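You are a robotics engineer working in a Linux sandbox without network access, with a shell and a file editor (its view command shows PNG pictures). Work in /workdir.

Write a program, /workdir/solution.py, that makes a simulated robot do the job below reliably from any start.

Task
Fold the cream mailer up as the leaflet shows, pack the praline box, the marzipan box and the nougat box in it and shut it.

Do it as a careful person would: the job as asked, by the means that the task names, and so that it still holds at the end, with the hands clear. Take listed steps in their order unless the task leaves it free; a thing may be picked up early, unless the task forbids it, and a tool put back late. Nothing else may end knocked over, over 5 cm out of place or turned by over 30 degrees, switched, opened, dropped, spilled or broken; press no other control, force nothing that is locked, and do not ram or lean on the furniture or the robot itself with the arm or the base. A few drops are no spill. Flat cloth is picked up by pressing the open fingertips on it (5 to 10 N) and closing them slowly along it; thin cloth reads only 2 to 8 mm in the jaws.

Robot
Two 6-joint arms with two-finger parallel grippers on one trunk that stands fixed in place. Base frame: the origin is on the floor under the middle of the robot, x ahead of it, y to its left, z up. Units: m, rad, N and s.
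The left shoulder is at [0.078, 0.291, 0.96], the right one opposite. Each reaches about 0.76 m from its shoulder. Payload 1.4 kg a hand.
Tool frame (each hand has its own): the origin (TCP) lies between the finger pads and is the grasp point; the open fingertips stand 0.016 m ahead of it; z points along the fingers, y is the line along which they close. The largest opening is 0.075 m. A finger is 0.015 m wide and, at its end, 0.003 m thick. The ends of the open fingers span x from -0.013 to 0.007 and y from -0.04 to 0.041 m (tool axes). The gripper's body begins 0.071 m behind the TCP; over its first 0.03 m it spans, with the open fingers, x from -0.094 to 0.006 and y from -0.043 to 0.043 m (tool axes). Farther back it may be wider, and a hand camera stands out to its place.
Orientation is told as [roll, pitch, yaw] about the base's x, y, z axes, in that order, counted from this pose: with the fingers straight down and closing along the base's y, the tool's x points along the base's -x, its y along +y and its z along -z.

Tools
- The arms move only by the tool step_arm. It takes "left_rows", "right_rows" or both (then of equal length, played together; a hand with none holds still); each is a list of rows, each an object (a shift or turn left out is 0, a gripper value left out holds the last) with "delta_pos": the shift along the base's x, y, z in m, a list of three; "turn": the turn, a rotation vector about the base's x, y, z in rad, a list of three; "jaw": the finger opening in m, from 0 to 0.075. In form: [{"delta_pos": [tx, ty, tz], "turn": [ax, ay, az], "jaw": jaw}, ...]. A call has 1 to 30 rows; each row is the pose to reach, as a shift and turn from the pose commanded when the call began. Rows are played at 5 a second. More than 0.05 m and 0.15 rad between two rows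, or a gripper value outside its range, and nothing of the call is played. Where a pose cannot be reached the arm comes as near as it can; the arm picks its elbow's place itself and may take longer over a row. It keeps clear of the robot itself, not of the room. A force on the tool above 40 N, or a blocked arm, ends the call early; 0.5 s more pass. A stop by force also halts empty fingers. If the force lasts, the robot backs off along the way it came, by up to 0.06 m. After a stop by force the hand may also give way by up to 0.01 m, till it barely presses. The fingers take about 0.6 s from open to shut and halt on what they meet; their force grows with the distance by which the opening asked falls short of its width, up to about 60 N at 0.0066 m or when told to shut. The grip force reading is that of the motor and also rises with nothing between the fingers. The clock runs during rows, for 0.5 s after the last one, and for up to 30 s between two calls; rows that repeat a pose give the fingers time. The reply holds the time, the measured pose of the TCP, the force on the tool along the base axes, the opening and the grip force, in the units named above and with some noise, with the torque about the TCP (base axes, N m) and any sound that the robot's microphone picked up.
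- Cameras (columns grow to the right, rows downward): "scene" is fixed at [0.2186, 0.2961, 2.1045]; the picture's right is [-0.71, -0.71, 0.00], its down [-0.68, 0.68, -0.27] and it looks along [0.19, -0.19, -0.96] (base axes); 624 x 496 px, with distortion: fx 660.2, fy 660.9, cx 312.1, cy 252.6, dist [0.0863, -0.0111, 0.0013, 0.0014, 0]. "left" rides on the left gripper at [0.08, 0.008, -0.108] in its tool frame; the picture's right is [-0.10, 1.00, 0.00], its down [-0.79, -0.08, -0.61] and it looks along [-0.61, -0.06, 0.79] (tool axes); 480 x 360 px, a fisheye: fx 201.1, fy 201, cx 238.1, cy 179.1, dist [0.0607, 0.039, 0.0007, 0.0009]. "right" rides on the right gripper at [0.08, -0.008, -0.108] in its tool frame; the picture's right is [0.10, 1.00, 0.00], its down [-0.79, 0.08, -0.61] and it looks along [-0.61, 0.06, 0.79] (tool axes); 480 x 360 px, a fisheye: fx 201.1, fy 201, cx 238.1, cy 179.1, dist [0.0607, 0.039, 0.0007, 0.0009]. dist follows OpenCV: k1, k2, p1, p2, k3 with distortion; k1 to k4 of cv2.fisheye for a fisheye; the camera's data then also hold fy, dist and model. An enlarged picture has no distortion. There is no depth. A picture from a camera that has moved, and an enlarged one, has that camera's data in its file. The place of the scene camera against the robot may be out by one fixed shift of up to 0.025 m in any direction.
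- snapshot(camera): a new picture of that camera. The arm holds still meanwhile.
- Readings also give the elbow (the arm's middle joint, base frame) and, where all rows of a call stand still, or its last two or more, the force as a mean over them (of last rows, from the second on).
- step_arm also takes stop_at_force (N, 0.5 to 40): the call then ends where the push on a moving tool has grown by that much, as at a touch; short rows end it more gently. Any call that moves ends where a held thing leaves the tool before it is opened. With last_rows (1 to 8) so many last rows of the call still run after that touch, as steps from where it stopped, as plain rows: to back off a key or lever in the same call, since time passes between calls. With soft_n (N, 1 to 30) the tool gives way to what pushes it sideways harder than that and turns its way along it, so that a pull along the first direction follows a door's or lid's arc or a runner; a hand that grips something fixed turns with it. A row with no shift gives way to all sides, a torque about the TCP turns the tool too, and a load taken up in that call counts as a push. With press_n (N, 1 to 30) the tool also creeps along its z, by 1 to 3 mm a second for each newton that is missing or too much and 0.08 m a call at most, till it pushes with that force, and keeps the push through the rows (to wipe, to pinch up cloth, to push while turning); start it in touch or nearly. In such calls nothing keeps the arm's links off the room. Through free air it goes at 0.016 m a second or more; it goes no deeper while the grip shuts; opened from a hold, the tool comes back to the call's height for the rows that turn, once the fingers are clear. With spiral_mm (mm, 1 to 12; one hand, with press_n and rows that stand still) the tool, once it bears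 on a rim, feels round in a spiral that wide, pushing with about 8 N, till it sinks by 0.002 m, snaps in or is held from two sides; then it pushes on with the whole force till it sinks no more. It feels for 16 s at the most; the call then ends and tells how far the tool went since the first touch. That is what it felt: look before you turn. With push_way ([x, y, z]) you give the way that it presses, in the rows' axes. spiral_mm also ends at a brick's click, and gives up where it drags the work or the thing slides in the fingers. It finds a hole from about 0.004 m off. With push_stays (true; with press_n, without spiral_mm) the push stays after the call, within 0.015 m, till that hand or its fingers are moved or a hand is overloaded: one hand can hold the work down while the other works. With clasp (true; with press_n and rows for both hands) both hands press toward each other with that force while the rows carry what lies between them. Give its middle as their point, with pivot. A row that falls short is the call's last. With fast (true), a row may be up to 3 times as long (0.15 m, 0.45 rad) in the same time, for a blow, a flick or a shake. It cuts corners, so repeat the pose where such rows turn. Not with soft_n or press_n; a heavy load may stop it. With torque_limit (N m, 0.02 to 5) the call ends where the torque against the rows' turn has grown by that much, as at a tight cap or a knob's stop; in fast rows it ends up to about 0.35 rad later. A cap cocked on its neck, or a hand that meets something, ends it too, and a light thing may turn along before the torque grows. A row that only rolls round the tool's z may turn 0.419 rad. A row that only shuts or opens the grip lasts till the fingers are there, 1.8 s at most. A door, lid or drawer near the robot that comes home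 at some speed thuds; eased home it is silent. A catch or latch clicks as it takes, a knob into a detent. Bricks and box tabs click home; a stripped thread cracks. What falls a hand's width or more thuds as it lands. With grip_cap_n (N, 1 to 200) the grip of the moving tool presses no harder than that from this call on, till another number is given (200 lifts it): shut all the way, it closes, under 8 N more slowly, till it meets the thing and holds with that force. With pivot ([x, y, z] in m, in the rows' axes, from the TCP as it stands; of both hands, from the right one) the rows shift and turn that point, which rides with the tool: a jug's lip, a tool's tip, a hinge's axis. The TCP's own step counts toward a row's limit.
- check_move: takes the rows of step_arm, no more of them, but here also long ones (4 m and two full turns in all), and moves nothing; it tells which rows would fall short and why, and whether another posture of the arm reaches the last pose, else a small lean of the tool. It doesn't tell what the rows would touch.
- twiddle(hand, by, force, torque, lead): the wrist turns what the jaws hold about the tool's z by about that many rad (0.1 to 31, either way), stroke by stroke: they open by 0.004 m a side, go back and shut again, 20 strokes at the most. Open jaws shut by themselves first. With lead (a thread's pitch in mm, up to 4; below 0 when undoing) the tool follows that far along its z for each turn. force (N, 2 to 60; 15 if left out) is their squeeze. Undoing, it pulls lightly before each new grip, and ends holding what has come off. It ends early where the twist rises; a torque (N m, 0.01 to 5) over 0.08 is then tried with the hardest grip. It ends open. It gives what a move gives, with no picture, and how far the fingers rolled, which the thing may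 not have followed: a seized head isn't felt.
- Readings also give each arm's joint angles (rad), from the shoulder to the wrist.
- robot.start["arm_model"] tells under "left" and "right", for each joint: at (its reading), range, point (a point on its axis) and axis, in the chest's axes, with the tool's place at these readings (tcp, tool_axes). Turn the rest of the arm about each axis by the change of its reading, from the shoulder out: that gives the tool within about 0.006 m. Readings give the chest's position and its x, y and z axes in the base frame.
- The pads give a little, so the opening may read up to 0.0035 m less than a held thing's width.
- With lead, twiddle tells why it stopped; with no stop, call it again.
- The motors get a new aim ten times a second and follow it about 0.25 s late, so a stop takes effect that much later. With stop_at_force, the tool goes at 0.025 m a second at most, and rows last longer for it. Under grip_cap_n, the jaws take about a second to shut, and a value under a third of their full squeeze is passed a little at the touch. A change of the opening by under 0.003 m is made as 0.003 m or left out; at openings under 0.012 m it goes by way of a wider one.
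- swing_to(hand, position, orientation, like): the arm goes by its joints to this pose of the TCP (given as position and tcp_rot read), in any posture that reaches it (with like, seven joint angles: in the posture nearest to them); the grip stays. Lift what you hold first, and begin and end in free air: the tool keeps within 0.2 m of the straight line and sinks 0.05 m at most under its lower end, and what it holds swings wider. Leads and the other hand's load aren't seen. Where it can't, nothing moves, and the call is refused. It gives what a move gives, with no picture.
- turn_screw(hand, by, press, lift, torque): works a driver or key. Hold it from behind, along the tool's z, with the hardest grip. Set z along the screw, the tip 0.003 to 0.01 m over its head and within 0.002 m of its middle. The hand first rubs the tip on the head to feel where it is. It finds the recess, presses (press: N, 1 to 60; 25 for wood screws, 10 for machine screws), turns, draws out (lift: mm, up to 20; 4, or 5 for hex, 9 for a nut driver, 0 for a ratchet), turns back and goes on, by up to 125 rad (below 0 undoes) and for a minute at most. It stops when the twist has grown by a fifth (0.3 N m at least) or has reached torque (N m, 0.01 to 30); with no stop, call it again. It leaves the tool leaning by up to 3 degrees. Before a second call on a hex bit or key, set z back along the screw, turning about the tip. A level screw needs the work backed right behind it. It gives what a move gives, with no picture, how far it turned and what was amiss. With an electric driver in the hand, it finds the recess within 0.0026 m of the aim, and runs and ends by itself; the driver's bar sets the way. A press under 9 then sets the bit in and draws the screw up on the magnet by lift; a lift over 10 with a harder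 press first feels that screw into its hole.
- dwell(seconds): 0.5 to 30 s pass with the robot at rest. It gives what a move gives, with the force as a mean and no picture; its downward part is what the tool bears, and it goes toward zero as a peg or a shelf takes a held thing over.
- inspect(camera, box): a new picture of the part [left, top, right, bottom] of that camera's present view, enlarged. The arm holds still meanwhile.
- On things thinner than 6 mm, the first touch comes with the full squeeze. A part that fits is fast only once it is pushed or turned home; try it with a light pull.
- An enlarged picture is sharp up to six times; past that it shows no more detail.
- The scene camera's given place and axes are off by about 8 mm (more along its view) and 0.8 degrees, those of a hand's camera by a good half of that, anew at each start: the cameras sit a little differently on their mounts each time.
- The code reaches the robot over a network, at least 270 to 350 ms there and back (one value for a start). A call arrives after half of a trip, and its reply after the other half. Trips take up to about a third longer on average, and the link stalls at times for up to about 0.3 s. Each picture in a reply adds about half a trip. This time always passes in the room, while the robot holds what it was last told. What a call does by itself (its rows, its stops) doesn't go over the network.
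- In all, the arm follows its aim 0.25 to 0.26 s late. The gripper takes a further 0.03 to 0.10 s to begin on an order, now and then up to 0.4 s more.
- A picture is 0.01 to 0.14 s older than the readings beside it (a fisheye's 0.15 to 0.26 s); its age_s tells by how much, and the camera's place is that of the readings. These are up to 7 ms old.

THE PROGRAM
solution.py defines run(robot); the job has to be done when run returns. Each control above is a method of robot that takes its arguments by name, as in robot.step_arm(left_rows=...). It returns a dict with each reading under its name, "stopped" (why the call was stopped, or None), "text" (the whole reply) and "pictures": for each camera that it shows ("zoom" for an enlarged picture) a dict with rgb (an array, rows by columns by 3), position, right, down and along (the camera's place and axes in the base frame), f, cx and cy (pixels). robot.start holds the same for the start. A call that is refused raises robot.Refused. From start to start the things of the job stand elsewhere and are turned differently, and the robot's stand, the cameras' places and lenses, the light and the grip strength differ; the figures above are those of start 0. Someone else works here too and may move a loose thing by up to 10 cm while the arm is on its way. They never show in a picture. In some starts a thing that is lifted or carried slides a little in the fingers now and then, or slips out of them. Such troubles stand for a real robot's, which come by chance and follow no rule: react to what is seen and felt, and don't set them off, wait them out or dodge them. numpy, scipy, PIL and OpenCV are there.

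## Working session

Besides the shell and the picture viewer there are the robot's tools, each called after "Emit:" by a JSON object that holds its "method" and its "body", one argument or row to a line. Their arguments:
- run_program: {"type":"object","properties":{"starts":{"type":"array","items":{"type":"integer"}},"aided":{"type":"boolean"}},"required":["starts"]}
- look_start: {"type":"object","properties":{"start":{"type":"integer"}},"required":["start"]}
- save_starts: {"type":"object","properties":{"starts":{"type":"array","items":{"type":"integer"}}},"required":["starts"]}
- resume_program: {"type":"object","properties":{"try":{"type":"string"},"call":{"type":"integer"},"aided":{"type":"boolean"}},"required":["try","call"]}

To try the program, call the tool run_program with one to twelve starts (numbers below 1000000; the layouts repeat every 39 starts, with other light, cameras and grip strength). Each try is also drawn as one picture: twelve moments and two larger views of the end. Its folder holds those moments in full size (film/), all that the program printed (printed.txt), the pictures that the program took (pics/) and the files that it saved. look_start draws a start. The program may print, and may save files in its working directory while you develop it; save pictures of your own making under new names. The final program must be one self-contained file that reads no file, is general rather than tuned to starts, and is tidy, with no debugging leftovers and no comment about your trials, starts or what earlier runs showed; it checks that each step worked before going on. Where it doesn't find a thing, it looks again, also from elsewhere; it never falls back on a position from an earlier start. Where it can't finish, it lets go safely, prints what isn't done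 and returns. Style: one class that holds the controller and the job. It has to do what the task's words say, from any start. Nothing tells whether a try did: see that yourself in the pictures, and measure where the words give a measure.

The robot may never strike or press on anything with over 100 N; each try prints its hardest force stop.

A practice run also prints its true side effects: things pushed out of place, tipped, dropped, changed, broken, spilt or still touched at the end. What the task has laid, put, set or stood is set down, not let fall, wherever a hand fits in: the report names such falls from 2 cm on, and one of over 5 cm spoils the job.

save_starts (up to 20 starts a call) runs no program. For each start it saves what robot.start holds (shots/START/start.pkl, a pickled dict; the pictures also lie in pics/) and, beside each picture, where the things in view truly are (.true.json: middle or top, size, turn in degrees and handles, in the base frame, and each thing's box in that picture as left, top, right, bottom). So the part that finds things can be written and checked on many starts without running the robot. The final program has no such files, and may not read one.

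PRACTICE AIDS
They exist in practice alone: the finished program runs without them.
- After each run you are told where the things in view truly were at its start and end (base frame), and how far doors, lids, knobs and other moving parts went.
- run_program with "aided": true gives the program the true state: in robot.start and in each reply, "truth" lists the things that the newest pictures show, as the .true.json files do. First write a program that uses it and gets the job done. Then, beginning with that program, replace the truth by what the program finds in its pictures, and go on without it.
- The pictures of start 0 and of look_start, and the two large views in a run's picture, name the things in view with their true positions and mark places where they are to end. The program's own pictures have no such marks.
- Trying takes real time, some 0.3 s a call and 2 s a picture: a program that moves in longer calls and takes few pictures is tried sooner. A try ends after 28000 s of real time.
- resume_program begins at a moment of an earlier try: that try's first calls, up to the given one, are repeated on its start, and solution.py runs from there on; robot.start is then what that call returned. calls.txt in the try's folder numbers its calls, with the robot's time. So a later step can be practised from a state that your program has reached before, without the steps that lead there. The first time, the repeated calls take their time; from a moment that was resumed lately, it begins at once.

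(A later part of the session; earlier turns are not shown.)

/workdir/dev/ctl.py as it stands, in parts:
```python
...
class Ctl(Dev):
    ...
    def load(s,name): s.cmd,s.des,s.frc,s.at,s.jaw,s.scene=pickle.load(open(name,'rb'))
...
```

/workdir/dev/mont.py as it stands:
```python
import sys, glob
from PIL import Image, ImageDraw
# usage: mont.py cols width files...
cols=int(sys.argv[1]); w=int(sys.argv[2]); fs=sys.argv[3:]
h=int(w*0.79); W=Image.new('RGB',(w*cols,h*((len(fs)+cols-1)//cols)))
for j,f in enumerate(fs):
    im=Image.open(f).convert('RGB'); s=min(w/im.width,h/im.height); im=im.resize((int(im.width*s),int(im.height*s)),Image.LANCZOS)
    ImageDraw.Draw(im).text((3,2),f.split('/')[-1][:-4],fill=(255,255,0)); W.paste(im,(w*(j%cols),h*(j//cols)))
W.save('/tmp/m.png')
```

```bash
cd /workdir && ls dev runs && wc -l dev/*.py solution.py
```

```text
dev:
__pycache__
ctl.py
lib.py
mont.py
vis.py

runs:
003_start4
004_start4
005_start4
006_start4
007_start4
008_start4
009_start4
010_start4
011_start4
012_start4
013_start23
013_start4
014_start23
014_start4
   58 dev/ctl.py
  130 dev/lib.py
    9 dev/mont.py
  115 dev/vis.py
   23 solution.py
  335 total
```

```bash
cd /workdir && cat dev/lib.py dev/ctl.py
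```

```text
import numpy as np, cv2, json, time
from scipy.spatial.transform import Rotation as Rot
np.set_printoptions(precision=4, suppress=True, linewidth=160)
R0=np.diag([-1.,1.,-1.])
def rpy2R(r): return Rot.from_euler('xyz',r).as_matrix()@R0
def R2rpy(R): return Rot.from_matrix(R@R0).as_euler('xyz')
def rv(v): return Rot.from_rotvec(v).as_matrix()
def logR(R): return Rot.from_matrix(R).as_rotvec()
def unit(v): v=np.asarray(v,float); return v/np.linalg.norm(v)
def frame(z,x):
    z=unit(z); x=np.asarray(x,float); x=unit(x-z*(x@z)); return np.c_[x,np.cross(z,x),z]
def project(c,P):
    P=np.atleast_2d(P)-c['position']; X=P@c['right']; Y=P@c['down']; Z=P@c['along']
    m=c.get('model'); fy=c.get('fy',c['f'])
    if m=='fisheye':
        r=np.hypot(X,Y)+1e-12; t=np.arctan2(r,Z); k=c['dist']; td=t*(1+k[0]*t**2+k[1]*t**4+k[2]*t**6+k[3]*t**8)
        x=X/r*td; y=Y/r*td
    else:
        x=X/Z; y=Y/Z
        if m=='radial':
            k1,k2,p1,p2,k3=c['dist']; r2=x*x+y*y; g=1+k1*r2+k2*r2**2+k3*r2**3
            x,y=x*g+2*p1*x*y+p2*(r2+2*x*x), y*g+p1*(r2+2*y*y)+2*p2*x*y
    return np.c_[c['f']*x+c['cx'],fy*y+c['cy']]
def loadpic(png):
    c=json.load(open(png[:-4]+'.json')); c={k:(np.array(v) if isinstance(v,list) else v) for k,v in c.items()}
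    c['rgb']=cv2.imread(png)[:,:,::-1].copy(); return c
class Kin:
    def __init__(s,m,chest=np.array([0,0,0.9597])):
        idx=[0,1,3,4,5,6]; s.idx=idx
        s.at=np.array(m['at'])[idx]; s.rng=np.array(m['range'])[idx]; s.pt=np.array(m['point'])[idx]+chest
        s.ax=np.array(m['axis'])[idx]; s.ax/=np.linalg.norm(s.ax,axis=1)[:,None]
        s.p0=np.array(m['tcp'])+chest; s.R0=Rot.from_matrix(np.array(m['tool_axes']).T).as_matrix()
    def fk(s,q,full=False):
        R=np.eye(3); t=np.zeros(3); pts=[]; axs=[]
        for i in range(6):
            pts.append(R@s.pt[i]+t); axs.append(R@s.ax[i])
            Ri=cv2.Rodrigues(s.ax[i]*(q[i]-s.at[i]))[0]; t=t+R@(s.pt[i]-Ri@s.pt[i]); R=R@Ri
        p=R@s.p0+t; R=R@s.R0
        return (p,R,np.array(pts),np.array(axs)) if full else (p,R)
    def ik(s,p,R,q=None,it=40):
        q=np.array(s.at if q is None else q,float)
        for _ in range(it):
            pp,RR,pts,axs=s.fk(q,True)
            e=np.r_[p-pp,0.2*cv2.Rodrigues(R@RR.T)[0].ravel()]
            if np.abs(e).max()<1e-5: break
            J=np.r_[np.cross(axs,pp-pts).T,0.2*axs.T]
            dq=J.T@np.linalg.solve(J@J.T+1e-5*np.eye(6),e); dq*=min(1,0.4/np.abs(dq).max())
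            q=np.clip(q+dq,s.rng[:,0],s.rng[:,1])
        return q,np.linalg.norm(e)
class Dev:
    def __init__(s,robot,B=None):
        s.B=B; s.r=robot; s.last=robot.start; s.cmd={}
        for h in('left','right'): s.sync(h)
        import pickle; m=robot.start.get('arm_model') or pickle.load(open('/workdir/shots/4/start.pkl','rb'))['arm_model']
        s.K={h:Kin(m[h]) for h in s.cmd}
        s.scene=robot.start.get('pictures',{}).get('scene')
    def rec(s):
        import pickle
        with open('log.pkl','ab') as f: pickle.dump(({k:v for k,v in s.last.items() if k not in('pictures','text')},dict(s.cmd)),f)
    def swing(s,h,p,R,jaw=None):
        s.last=s.r.swing_to(hand=h,position=[float(x) for x in p],orientation=[float(x) for x in R2rpy(R)]); s.cmd[h]=(np.array(p,float),R); s.rec()
    def q(s,h): return np.array(s.last[h+'_joint angles'])[[0,1,3,4,5,6]]
    def pose(s,h): return np.array(s.last[h+'_position']),rpy2R(s.last[h+'_tcp_rot'])
    def sync(s,h): s.cmd[h]=s.pose(h)
    def rows(s,h,way,step,turn):
        p0,Q0=s.cmd[h]; p,Q=p0,Q0; out=[]
        for w in way:
            p1=p if w[0] is None else np.array(w[0],float); Q1=Q if len(w)<2 or w[1] is None else w[1]; jaw=w[2] if len(w)>2 else None
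            v=logR(Q1@Q.T); n=max(1,int(np.ceil(max(np.linalg.norm(p1-p)/step,np.linalg.norm(v)/turn)-1e-6)))
            for k in range(1,n+1): out.append((p+(p1-p)*k/n,rv(v*k/n)@Q,jaw))
            p,Q=p1,Q1
        return out
    def go(s,left=None,right=None,step=0.04,turn=0.14,say=True,**kw):
        W={h:s.rows(h,w,step,turn) for h,w in(('left',left),('right',right)) if w is not None}
        n=max(len(v) for v in W.values())
        for h,v in W.items():
            q=s.q(h)
            for p,Q,j in v:
                q,e=s.K[h].ik(p,Q,q)
                if e>1e-3: print('UNREACHABLE',h,p,q,e); break
        for v in W.values(): v+= [v[-1]]*(n-len(v))
        for a in range(0,n,30):
            args={}
            for h,v in W.items():
                p0,Q0=s.cmd[h]; rr=[]
                for p,Q,j in v[a:a+30]:
                    d={'delta_pos':[float(x) for x in p-p0],'turn':[float(x) for x in logR(Q@Q0.T)]}
                    if j is not None: d['jaw']=float(j)
                    rr.append(d)
                args[h+'_rows']=rr; s.cmd[h]=(p,Q)
            s.last=s.r.step_arm(**args,**kw); s.rec()
            if s.last['stopped']:
                for h in W: s.sync(h)
                break
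        if say: s.show(W)
        return s.last
    def show(s,hs=('left','right')):
        L=s.last
        for h in hs:
            p,Q=s.pose(h); pc,Qc=s.cmd[h]
            f=lambda v:','.join(f'{x:.0f}' for x in v); B=s.B
            print(f"{L['clock']:.0f}s {h[0]} p={f(B.inv(p+Q@[0,0,0.016]))} e={f(B.R.T@(p-pc)*1000)} F={f(B.R.T@L[h+'_ft_force'])} w={L[h+'_width']*1000:.0f}",L['stopped'] or '',end=' ')
        ex=[l for l in L['text'].split('\n') if not l.startswith(('left_','right_','left joints','right joints','clock','chest'))]
        if ex: print('   ',ex,end='')
        truth(L)
    def zoom(s,P,half,cam='scene',c=None):
        s.scene=s.scene or s.r.snapshot(camera='scene')['pictures']['scene']; c=c or s.scene; u=project(c,np.array(P))[0]; d=np.linalg.norm(np.array(P)-c['position']); r=half/d*c['f']
        return s.r.inspect(camera=cam,box=[int(u[0]-r),int(u[1]-r*.8),int(u[0]+r),int(u[1]+r*.8)])
def short(n): return ''.join(w[0] for w in n.replace('cream mailer','').split()).upper() if n!='cream mailer' else 'M'
def truth(r,say=True):
    T={t['name']:t for t in r.get('truth',[])}
    if say:
        m=T.get('cream mailer')
        print('|',(f"{m['centre'][0]*1000:.0f},{m['centre'][1]*1000:.0f},{m['yaw']:.0f},{m['tilt']}") if m else None,' '.join(f"{short(n)}={t['now']:.0f}" for n,t in T.items() if 'now' in t and abs(t['now'])>0.9))
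    return T
class Box:
    def __init__(s,x,y,yaw):
        a=np.radians(yaw); s.C=np.array([x,y,0.72]); s.R=rv([0,0,a])
    def __call__(s,u,v,z): return s.C+s.R@np.array([u,v,z])/1000
    def d(s,*v): return s.R@np.array(v,float)
    def inv(s,p): return s.R.T@(np.array(p)-s.C)*1000

def tip(p,R,jaw=None,at=(0,0,0.016)): return (np.array(p)-R@np.array(at),R,jaw)

def readlog(f):
    import pickle; out=[]
    with open(f,'rb') as g:
        while True:
            try: out.append(pickle.load(g))
            except EOFError: return out
from lib import *
import pickle
KP=np.array([80,80,80,12,10,10.]); LAG=np.array([5,11,6,7,9,8])*1e-3
TIP=np.array([0,0,0.016])
class W:
    """waypoint: point `at` of the tool at p with axes R, jaw, force f that the tool exerts there"""
    def __init__(s,p=None,R=None,jaw=None,f=(0,0,0),at=TIP,n=None):
        s.p=None if p is None else np.array(p,float); s.R=R; s.jaw=jaw; s.f=np.array(f,float); s.at=np.array(at,float); s.n=n
class Ctl(Dev):
    def __init__(s,robot,B=None):
        super().__init__(robot,B); s.des={h:s.pose(h) for h in s.cmd}; s.frc={h:np.zeros(3) for h in s.cmd}; s.at={h:TIP for h in s.cmd}
        s.jaw={h:s.last[h+'_width'] for h in s.cmd}
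    def save(s,name='state.pkl'): pickle.dump((s.cmd,s.des,s.frc,s.at,s.jaw,s.scene),open(name,'wb'))
    def load(s,name): s.cmd,s.des,s.frc,s.at,s.jaw,s.scene=pickle.load(open(name,'rb'))
    def home(s,h,w):
        p=w.p-w.R@w.at; s.swing(h,p,w.R); s.des[h]=(p,w.R); s.frc[h]=np.zeros(3)
    def here(s,h,at=TIP):
        p,R=s.pose(h); return p+R@np.array(at)
    def path(s,h,way,step,turn):
        p,R=s.des[h]; f=s.frc[h]; jaw=s.jaw[h]; out=[]
        for w in way:
            R1=R if w.R is None else w.R; a0=p+R@w.at; a1=a0 if w.p is None else w.p; v=logR(R1@R.T); j1=jaw if w.jaw is None else w.jaw
            n=w.n or max(1,int(np.ceil(max(np.linalg.norm(a1-a0)/step,np.linalg.norm(v)/turn,np.linalg.norm(w.f-f)/3)-1e-6)))
            for k in range(1,n+1):
                t=k/n; Rk=rv(v*t)@R; out.append((a0+(a1-a0)*t-Rk@w.at,Rk,jaw+(j1-jaw)*t,f+(w.f-f)*t,w.at))
            p,R,jaw,f=out[-1][:4]
        return out
    def move(s,left=None,right=None,step=0.025,turn=0.09,say=True,settle=True,**kw):
        P={h:s.path(h,w,step,turn) for h,w in(('left',left),('right',right)) if w is not None}
        n=max(len(v) for v in P.values())+(1 if settle else 0); C={}
        for h,v in P.items():
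            v+=[v[-1]]*(n-len(v)); K=s.K[h]; q,_=K.ik(*s.des[h],s.q(h)); C[h]=[]; warned=False
            for p,R,jaw,f,at in v:
                q1,e=K.ik(p,R,q)
                if e>1e-3 and not warned: print('UNREACHABLE',h,p,q1,e); warned=True
                pp,RR,pts,axs=K.fk(q1,True); tau=np.cross(axs,pp+RR@at-pts)@f
                qc=np.clip(q1+tau/KP+LAG*np.clip((q1-q)/0.0015,-1,1),K.rng[:,0]+.01,K.rng[:,1]-.01)
                C[h].append(K.fk(qc)+(jaw,)); q=q1
            s.des[h]=(p,R); s.frc[h]=f; s.at[h]=at; s.jaw[h]=jaw
        for a in range(0,n,30):
            args={}
            for h,v in C.items():
                p0,Q0=s.cmd[h]
                args[h+'_rows']=[{'delta_pos':(p-p0).tolist(),'turn':logR(Q@Q0.T).tolist(),'jaw':float(np.clip(j,0,0.075))} for p,Q,j in v[a:a+30]]
                s.cmd[h]=v[a:a+30][-1][:2]
            s.last=s.r.step_arm(**args,**kw); s.rec()
            if s.last['stopped']:
                for h in P: s.sync(h); s.des[h]=s.pose(h); s.frc[h]=np.zeros(3)
                break
        if say:
            L=s.last; g=lambda v:','.join(f'{x:.0f}' for x in v); B=s.B
            for h in P:
                p,R=s.pose(h); at=s.at[h]; a=p+R@at; pd,Rd=s.des[h]
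                print(f"{L['clock']:.0f}s {h[0]} p={g(B.inv(a))} e={g(B.R.T@(a-pd-Rd@at)*1000)} r={np.degrees(np.linalg.norm(logR(R@Rd.T))):.0f} F={g(B.R.T@L[h+'_ft_force'])} w={L[h+'_width']*1000:.0f}",L['stopped'] or '',end=' ')
            ex=[l for l in L['text'].split('\n') if not l.startswith(('left_','right_','left joints','right joints','clock','chest'))]
            if ex: print(ex,end='')
            truth(L)
        return s.last
```

```bash
cd /workdir && cat dev/vis.py solution.py
```

```text
import numpy as np, cv2
from lib import project, rv, logR, unit
HALF=0.0015
def _panels():
    """name: (parent, hinge point, hinge axis, outline); an outline's last side is its hinge, sides in `joined` are creases too"""
    def mirror(h): return h+[(-u,v) for u,v in h[::-1]]
    notch=[(11*np.cos(a),-117.8+11*np.sin(a)) for a in np.linspace(0,np.pi/2,4)[:-1]]
    P={'floor':(None,(0,0),(1,0),mirror([(88.3,-54),(88.3,54)])),
       'front':('floor',(0,-54),(-1,0),mirror([(86.7,-54),(86.7,-117.8)]+notch)),
       'back':('floor',(0,54),(1,0),mirror([(86.7,54),(86.7,118)])),
       'lid':('back',(0,117.4),(1,0),mirror([(78.7,117.4),(78.7,222.8)])),
       'tuck':('lid',(0,221.2),(1,0),mirror([(73.5,221.2),(73.5,258.4),(71.8,266.6),(67,273.9),(59.6,278.8),(51.3,280.4)]))}
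    for s,n in((1,'R'),(-1,'L')):
        def side(pts): return [(s*u,v) for u,v in pts]
        ear=[(85,57.8),(133.1,57.8),(137.2,62),(137.2,100),(111.7,114.3),(85,115.6)]
        P['front ear'+n]=('front',(s*85,0),(0,-s),side([(u,-v) for u,v in ear]))
        P['back ear'+n]=('back',(s*85,0),(0,-s),side(ear))
        half=[(88.3,54.3),(95,56),(153,56)]
        P['outer'+n]=('floor',(s*88.3,0),(0,-s),side(half+[(u,-v) for u,v in half[::-1]]))
        P['top'+n]=('outer'+n,(s*151.3,0),(0,-s),side([(151.3,52),(158.1,52),(158.1,-52),(151.3,-52)]))
        half=[(158.1,51.6),(221.7,48.6)]
        P['inner'+n]=('top'+n,(s*158.1,0),(0,-s),side(half+[(u,-v) for u,v in half[::-1]]))
        P['wing'+n]=('lid',(s*77,0),(0,-s),side([(77,120.6),(85.7,121.8),(95,125.2),(105.2,131.6),(115.6,141.5),(125,153),(132.9,165.3),(132.9,197.3),(77,217.3)]))
    return P
PANELS=_panels(); NAMES=list(PANELS); IDX={n:i for i,n in enumerate(NAMES)}
SLOTS=[[(a*u,b*v) for u,v in((80.6,17),(85.6,17),(85.6,40.2),(80.6,40.2))] for a in(1,-1) for b in(1,-1)]
def _raster(polys,holes=()):
    m=np.zeros((860,920),np.uint8)
    for col,ps in((1,polys),(0,holes)):
        for p in ps: cv2.fillPoly(m,[np.int32((np.array(p)+[230,130])*2*16)],col,shift=4)
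    return m
MASK=np.array([_raster([PANELS[n][3]]) for n in NAMES]); BLANK=_raster([PANELS[n][3] for n in NAMES],SLOTS)
def lookup(M,uv,*k):
    i=np.clip(np.rint((uv[...,1]*1000+130)*2),0,859).astype(int); j=np.clip(np.rint((uv[...,0]*1000+230)*2),0,919).astype(int)
    return M[k+(i,j)]
def _samples(gap=3.5):
    out=[]
    for k,poly in [(IDX[n],PANELS[n][3]) for n in NAMES]+[(0,s) for s in SLOTS]:
        p=np.array(poly,float)
        for a,b in zip(p,np.roll(p,-1,0)):
            L=np.linalg.norm(b-a); t=(b-a)/L; n=int(round(L/gap))
            for f in (np.arange(n)+.5)/max(n,1):
                c=a+(b-a)*f
                for sg in(1,-1):
                    o=sg*np.array([t[1],-t[0]])
                    if lookup(BLANK,(c-1.2*o)/1000) and not lookup(BLANK,(c+0.9*o)/1000): out.append((k,*c/1000,*t,*o))
    out=np.array(out); z=np.zeros((len(out),1))
    return out[:,0].astype(int),np.c_[out[:,1:3],z],np.c_[out[:,3:5],z],np.c_[out[:,5:7],z]
SK,SP,ST,SO=_samples()
def frames(pose,ang):
    """pose: x, y, yaw; ang: radians per panel. gives R, t per panel for flat mid-plane coordinates"""
    R=np.zeros((len(NAMES),3,3)); t=np.zeros((len(NAMES),3))
    R[0]=cv2.Rodrigues(np.array([0,0,float(pose[2])]))[0]; t[0]=[pose[0],pose[1],0.72+HALF]
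    for k,n in enumerate(NAMES):
        par,h,ax,_=PANELS[n]
        if par is None: continue
        j=IDX[par]; h=np.array([h[0],h[1],0])/1000; Q=cv2.Rodrigues(np.array([ax[0],ax[1],0.])*ang[k])[0]
        R[k]=R[j]@Q; t[k]=t[j]+R[j]@(h-Q@h)
    return R,t
def hits(R,t,C,P):
    """distance ratio along C->P at which each panel is met (inf if not)"""
    c=np.einsum('kji,kj->ki',R,C-t); d=np.einsum('kji,nj->kni',R,P-C)
    s=-c[:,None,2]/np.where(np.abs(d[...,2])<1e-9,1e-9,d[...,2])
    uv=c[:,None,:2]+s[...,None]*d[...,:2]
    inside=lookup(MASK,uv,np.arange(len(R))[:,None])>0
    return np.where(inside&(s>0),s,np.inf)
def moved(c,rot,shift,about):
    Q=rv(rot); c=dict(c); c['position']=about+Q@(c['position']-about)+shift
    for k in('right','down','along'): c[k]=Q@c[k]
    return c
def edge_points(R,t,C,sel=slice(None)):
    k=SK[sel]; n=R[k,:,2]; P=np.einsum('nij,nj->ni',R[k],SP[sel])+t[k]
    side=np.sign(np.einsum('ni,ni->n',n,C-P))
    return P+HALF*side[:,None]*n,np.einsum('nij,nj->ni',R[k],ST[sel]),np.einsum('nij,nj->ni',R[k],SO[sel]),n*side[:,None]
def draw(c,pose,ang,scale=2):
    im=cv2.resize(c['rgb'],None,fx=scale,fy=scale,interpolation=cv2.INTER_CUBIC); R,t=frames(pose,ang)
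    P,T,O,N=edge_points(R,t,c['position']); s=hits(R,t,c['position'],P); s[SK,np.arange(len(SK))]=np.inf
    for u,v in zip(project(c,P),s.min(0)>0.99):
        if v and np.isfinite(u).all() and abs(u).max()<3000: cv2.circle(im,tuple(np.int32(((u+.5)*scale-.5)*16)),16,(0,0,255),-1,cv2.LINE_AA,4)
    return im
def sample(im,uv):
    uv=np.ascontiguousarray(uv,np.float32); sh=uv.shape[:-1]; uv=uv.reshape(-1,1,2) if uv.ndim==2 else uv
    return cv2.remap(im,uv,None,cv2.INTER_LINEAR,borderMode=cv2.BORDER_REPLICATE).reshape(sh+im.shape[2:])
def prepare(c):
    g=cv2.GaussianBlur(c['rgb'].astype(np.float32),(0,0),0.7)
    c['blue']=g[...,2].copy(); c['grey']=g.mean(2); c['pale']=(g[...,2]+4)/(g[...,0]+8)
    dark=(g.max(2)<50).astype(np.uint8); c['dark']=cv2.dilate(cv2.morphologyEx(dark,cv2.MORPH_OPEN,np.ones((5,5))),np.ones((5,5))).astype(np.float32)
    return c
def match(c,pose,ang,reach):
    R,t=frames(pose,ang); C=c['position']; P,T,O,N=edge_points(R,t,C)
    s=hits(R,t,C,P); s[SK,np.arange(len(SK))]=np.inf
    u=project(c,P); tu=project(c,P+0.001*T)-u; ou=project(c,P+0.001*O)-u
    nu=np.c_[tu[:,1],-tu[:,0]]/np.linalg.norm(tu,axis=1)[:,None]; sg=np.einsum('ni,ni->n',nu,ou); nu*=np.sign(sg)[:,None]
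    H,W=c['grey'].shape
    ok=(s.min(0)>0.99)&(u[:,0]>3)&(u[:,0]<W-4)&(u[:,1]>3)&(u[:,1]<H-4)&((P-C)@c['along']>0.02)&(np.abs(sg)>0.12)
    i=np.flatnonzero(ok); r=np.arange(-reach-2,reach+2.1,0.5)
    line=u[i,None]+r[:,None]*nu[i,None]
    b=sample(c['blue'],line); pale=sample(c['pale'],line); dark=sample(c['dark'],line)
    g=(b[:,:-4]-b[:,4:])/(b[:,:-4]+15)*(pale[:,:-4]>0.5)*(dark[:,2:-2]<0.1); r=r[2:-2]
    j=np.clip(np.argmax(g*np.exp(-0.5*(r/(reach+1))**2),1),1,len(r)-2); a=np.arange(len(i))
    gg=b[:,:-4]-b[:,4:]
    for _ in range(2): j=np.clip(j+np.argmax([gg[a,j-1],gg[a,j],gg[a,j+1]],0)-1,1,len(r)-2)
    den=gg[a,j-1]-2*gg[a,j]+gg[a,j+1]; off=r[j]+0.5*np.clip(0.5*(gg[a,j-1]-gg[a,j+1])/np.minimum(den,-1e-3),-1,1)
    good=g[a,j]>0.12
    return i[good],(u[i]+off[:,None]*nu[i])[good],nu[i][good],len(i)
def fit_camera(c,pose,ang,about,x=None,reaches=(24,16,10,6,4,2.5,2)):
    x=np.zeros(6) if x is None else x.copy(); R,t=frames(pose,ang); prior=1/np.r_[[0.08]*3,[0.01]*3]
    for reach in reaches:
        cc=moved(c,x[:3],x[3:],about); i,m,nu,n=match(cc,pose,ang,reach); P=edge_points(R,t,cc['position'],i)[0]
        def res(x): return np.einsum('ni,ni->n',project(moved(c,x[:3],x[3:],about),P)-m,nu)
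        for it in range(4):
            r=res(x); J=np.array([(res(x+1e-5*e)-r)/1e-5 for e in np.eye(6)]).T; sc=reach/4; w=1/(1+(r/sc)**2)**2/sc**2
            x-=np.linalg.solve(J.T@(w[:,None]*J)+np.diag(prior**2),J.T@(w*r)+prior**2*x)
    r=res(x)
    return x,i,r,n
import sys, os, time
sys.path.insert(0,'/workdir/dev')
from ctl import *
def run(robot):
    T=truth(robot.start); m=T['cream mailer']
    B=Box(*m['centre'][:2],m['yaw']); d=Ctl(robot,B); S=np.radians
    rng=np.random.default_rng(1)
    park={'left':W([0.25,0.42,1.0],rpy2R([0,0,0])),'right':W([0.25,-0.35,1.0],rpy2R([0,0,0]))}
    for h in park: d.home(h,park[h])
    for h,sg in (('left',1),('right',-1)):
        K=d.K[h]; n=0
        while n<22:
            p=B(rng.uniform(-150,150),rng.uniform(-90,60),rng.uniform(60,130))
            R=Rot.from_euler('xyz',[rng.uniform(-.4,.4),rng.uniform(-.55,.1),0]).as_matrix()
            R=R@rpy2R([0,0,rng.uniform(-1.3,1.3)])
            q,e=K.ik(p-R@TIP,R,d.q(h))
            if e>1e-4 or (q<K.rng[:,0]+.15).any() or (q>K.rng[:,1]-.15).any() or q[2]<0.6 or (p+R@[0.085,0,-.13])[0]<0.2: continue
            d.move(**{h:[W(p,R,0.075 if n%3 else 0.0),W(n=2)]},step=0.035,turn=0.11,say=False)
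            pp,RR=d.pose(h)
            if np.linalg.norm(pp+RR@TIP-p)>0.008: print('short',d.last['text'][-400:]); d.home(h,W(p+[0,0,0.05],R))
            robot.snapshot(camera=h); d.last['snap']=h; d.rec(); n+=1
        d.home(h,park[h])
    d.last=robot.snapshot(camera='scene')
```

View /workdir/start0/pics/000_scene.png

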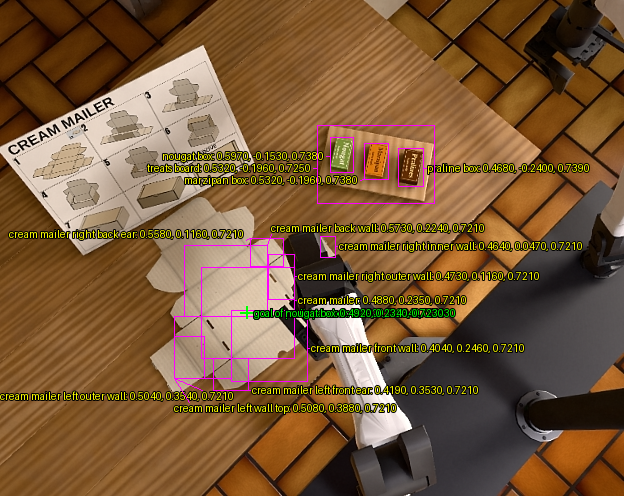

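```bash
cd /workdir && ls . start0 start0/pics shots/4 shots/4/pics runs/003_start4/pics runs/012_start4 runs/012_start4/pics; cat shots/4/pics/000_scene.true.json | python3 -c "
import json,sys
d=json.load(sys.stdin)
for t in (d if isinstance(d,list) else d.get('things',d)): print(t)
" | head -40
```

```text
.:
dev
pics
runs
shots
solution.py
start0

runs/003_start4/pics:
000_left.json
000_left.png
000_right.json
000_right.png
000_scene.json
000_scene.png
001_zoom.json
001_zoom.png
002_zoom.json
002_zoom.png
003_zoom.json
003_zoom.png
004_zoom.json
004_zoom.png
005_zoom.json
005_zoom.png
006_zoom.json
006_zoom.png
007_zoom.json
007_zoom.png
008_zoom.json
008_zoom.png

runs/012_start4:
calls.txt
film
film.png
log.pkl
pics
printed.txt
solution.py

runs/012_start4/pics:
000_left.json
000_left.png
000_right.json
000_right.png
000_scene.json
000_scene.png
014_zoom.json
014_zoom.png
016_zoom.json
016_zoom.png
039_zoom.json
039_zoom.png

shots/4:
pics
start.pkl

shots/4/pics:
000_left.json
000_left.png
000_left.true.json
000_right.json
000_right.png
000_right.true.json
000_scene.json
000_scene.png
000_scene.true.json

start0:
pics

start0/pics:
000_left.json
000_left.png
000_right.json
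000_right.png
000_scene.json
000_scene.png
{'name': 'cream mailer', 'centre': [0.373, 0.062, 0.721], 'size': [0.176, 0.108, 0.003], 'yaw': -87.0, 'tilt': 0, 'foot_top_z': [0.72, 0.723], 'box': [342, 251, 467, 364]}
{'name': 'praline box', 'centre': [0.372, -0.365, 0.739], 'size': [0.04, 0.074, 0.019], 'yaw': 49.0, 'tilt': 0, 'foot_top_z': [0.73, 0.749]}
{'name': 'cream mailer inside', 'top': [0.377, 0.062, 0.723], 'size': [0.132, 0.081], 'yaw': -87.0}
{'name': 'marzipan box', 'centre': [0.424, -0.307, 0.738], 'size': [0.04, 0.076, 0.017], 'yaw': 49.0, 'tilt': 0, 'foot_top_z': [0.73, 0.747], 'box': [442, 131, 488, 167]}
{'name': 'nougat box', 'centre': [0.475, -0.248, 0.738], 'size': [0.038, 0.072, 0.017], 'yaw': 49.0, 'tilt': 0, 'foot_top_z': [0.73, 0.747], 'box': [403, 141, 444, 176]}
{'name': 'cream mailer front wall', 'centre': [0.288, 0.057, 0.721], 'moves': 'turns', 'axis': [-0.06, 1.0, 0.0], 'pivot': [0.319, 0.059, 0.721], 'now': 0.0, 'shut_open': [90.0, 0.0], 'box': [426, 274, 513, 381]}
{'name': 'cream mailer right front ear', 'centre': [0.295, -0.052, 0.721], 'handles': [[0.3, -0.07, 0.721]], 'moves': 'turns', 'axis': [-1.0, -0.06, 0.0], 'pivot': [0.292, -0.028, 0.721], 'now': -0.0, 'shut_open': [90.0, 0.0], 'box': [468, 253, 514, 287]}
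{'name': 'treats board', 'centre': [0.424, -0.307, 0.725], 'size': [0.24, 0.14, 0.01], 'yaw': 49.0, 'tilt': 0, 'foot_top_z': [0.72, 0.73], 'box': [381, 128, 549, 194]}
{'name': 'cream mailer right outer wall', 'centre': [0.38, -0.058, 0.721], 'moves': 'turns', 'axis': [-1.0, -0.06, 0.0], 'pivot': [0.378, -0.026, 0.721], 'now': -0.0, 'shut_open': [90.0, 0.0], 'box': [392, 225, 479, 272]}
{'name': 'cream mailer left front ear', 'centre': [0.283, 0.166, 0.721], 'handles': [[0.286, 0.184, 0.721]], 'moves': 'turns', 'axis': [1.0, 0.06, 0.0], 'pivot': [0.282, 0.142, 0.721], 'now': -0.0, 'shut_open': [90.0, 0.0], 'box': [417, 362, 478, 408]}
{'name': 'cream mailer right inner wall', 'centre': [0.384, -0.127, 0.721], 'handles': [[0.385, -0.15, 0.721]], 'moves': 'turns', 'axis': [-1.0, -0.06, 0.0], 'pivot': [0.382, -0.096, 0.721], 'now': 0.0, 'shut_open': [90.0, 0.0], 'box': [410, 202, 486, 242]}
{'name': 'cream mailer right wall top', 'centre': [0.382, -0.093, 0.721], 'moves': 'turns', 'axis': [-1.0, -0.06, 0.0], 'pivot': [0.382, -0.089, 0.721], 'now': 0.0, 'shut_open': [90.0, 0.0], 'box': [408, 223, 477, 245]}
{'name': 'cream mailer left outer wall', 'centre': [0.366, 0.182, 0.721], 'moves': 'turns', 'axis': [1.0, 0.06, 0.0], 'pivot': [0.368, 0.15, 0.721], 'now': -0.0, 'shut_open': [90.0, 0.0], 'box': [319, 334, 427, 405]}
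{'name': 'cream mailer back wall', 'centre': [0.459, 0.067, 0.721], 'moves': 'turns', 'axis': [0.06, -1.0, 0.0], 'pivot': [0.427, 0.065, 0.721], 'now': -0.0, 'shut_open': [90.0, 0.0], 'box': [298, 240, 390, 333]}
{'name': 'cream mailer right back ear', 'centre': [0.463, -0.042, 0.721], 'handles': [[0.46, -0.06, 0.721]], 'moves': 'turns', 'axis': [-1.0, -0.06, 0.0], 'pivot': [0.464, -0.018, 0.721], 'now': 0.0, 'shut_open': [90.0, 0.0], 'box': [352, 224, 399, 251]}
{'name': 'cream mailer left wall top', 'centre': [0.364, 0.216, 0.721], 'moves': 'turns', 'axis': [1.0, 0.06, 0.0], 'pivot': [0.364, 0.213, 0.721], 'now': 0.0, 'shut_open': [90.0, 0.0], 'box': [321, 371, 406, 406]}
```

```bash
cd /workdir && python3 dev/mont.py 4 400 runs/003_start4/pics/00[1-8]_zoom.png; cat runs/012_start4/solution.py; ls pics runs/012_start4/film
```

```text
import sys, os, time
sys.path.insert(0,'/workdir/dev')
from ctl import *
def run(robot):
    B=Box(0.373,0.062,-86.7); d=Ctl(robot,B); S=np.radians
    RL=frame(B.d(np.sin(S(20)),0,-np.cos(S(20))),B.d(0,-1,0))
    def RR(t): return frame(B.d(-np.sin(S(t)),0,-np.cos(S(t))),B.d(0,-1,0))
    def F(u,z,t=10,w=0.04,f=(0,0,0)): return W(B(u,-80,z),RR(t),w,B.d(*f),(0,-w/2,0.016))
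    d.home('right',F(146,60)); d.home('left',W(B(-30,-80,100),RL))
    d.move(left=[W(B(-30,-80,20),RL,0)],right=[F(146,20)])
    d.move(left=[W(B(-30,-80,3),f=(0,0,-15))],right=[F(146,0,f=(0,0,-2))],step=0.005)
    def look():
        d.zoom(B(130,-110,20),0.09)
    def arc(a,N=8,T=1.5,L=52):
        c,s=np.cos(S(a)),np.sin(S(a)); return F(85+L*c,1.5+L*s,f=(-N*c-T*s,0,-N*s+T*c))
    d.move(right=[F(137,0,f=(-8,0,-1))],step=0.003)
    for a in (10,20,30,40,50):
        d.move(right=[arc(a-5),arc(a)],step=0.002)
    look()
    d.move(right=[F(145,40)],step=0.005); look()
    d.move(right=[F(146,0,f=(0,0,-1))],step=0.005)
    d.move(right=[F(122,2)],step=0.005)
    for u in (110,95,85,75,65,55):
        d.move(right=[F(u,25,10,0.07)],step=0.008)
        d.move(right=[F(135,15,10,0.07)],step=0.01)
    d.last=robot.dwell(seconds=20); d.show(['right']); look()
pics:

runs/012_start4/film:
00_0s.png
01_7s.png
02_13s.png
03_20s.png
04_26s.png
05_32s.png
06_39s.png
07_47s.png
08_52s.png
09_58s.png
10_79s.png
11_80s.png
```

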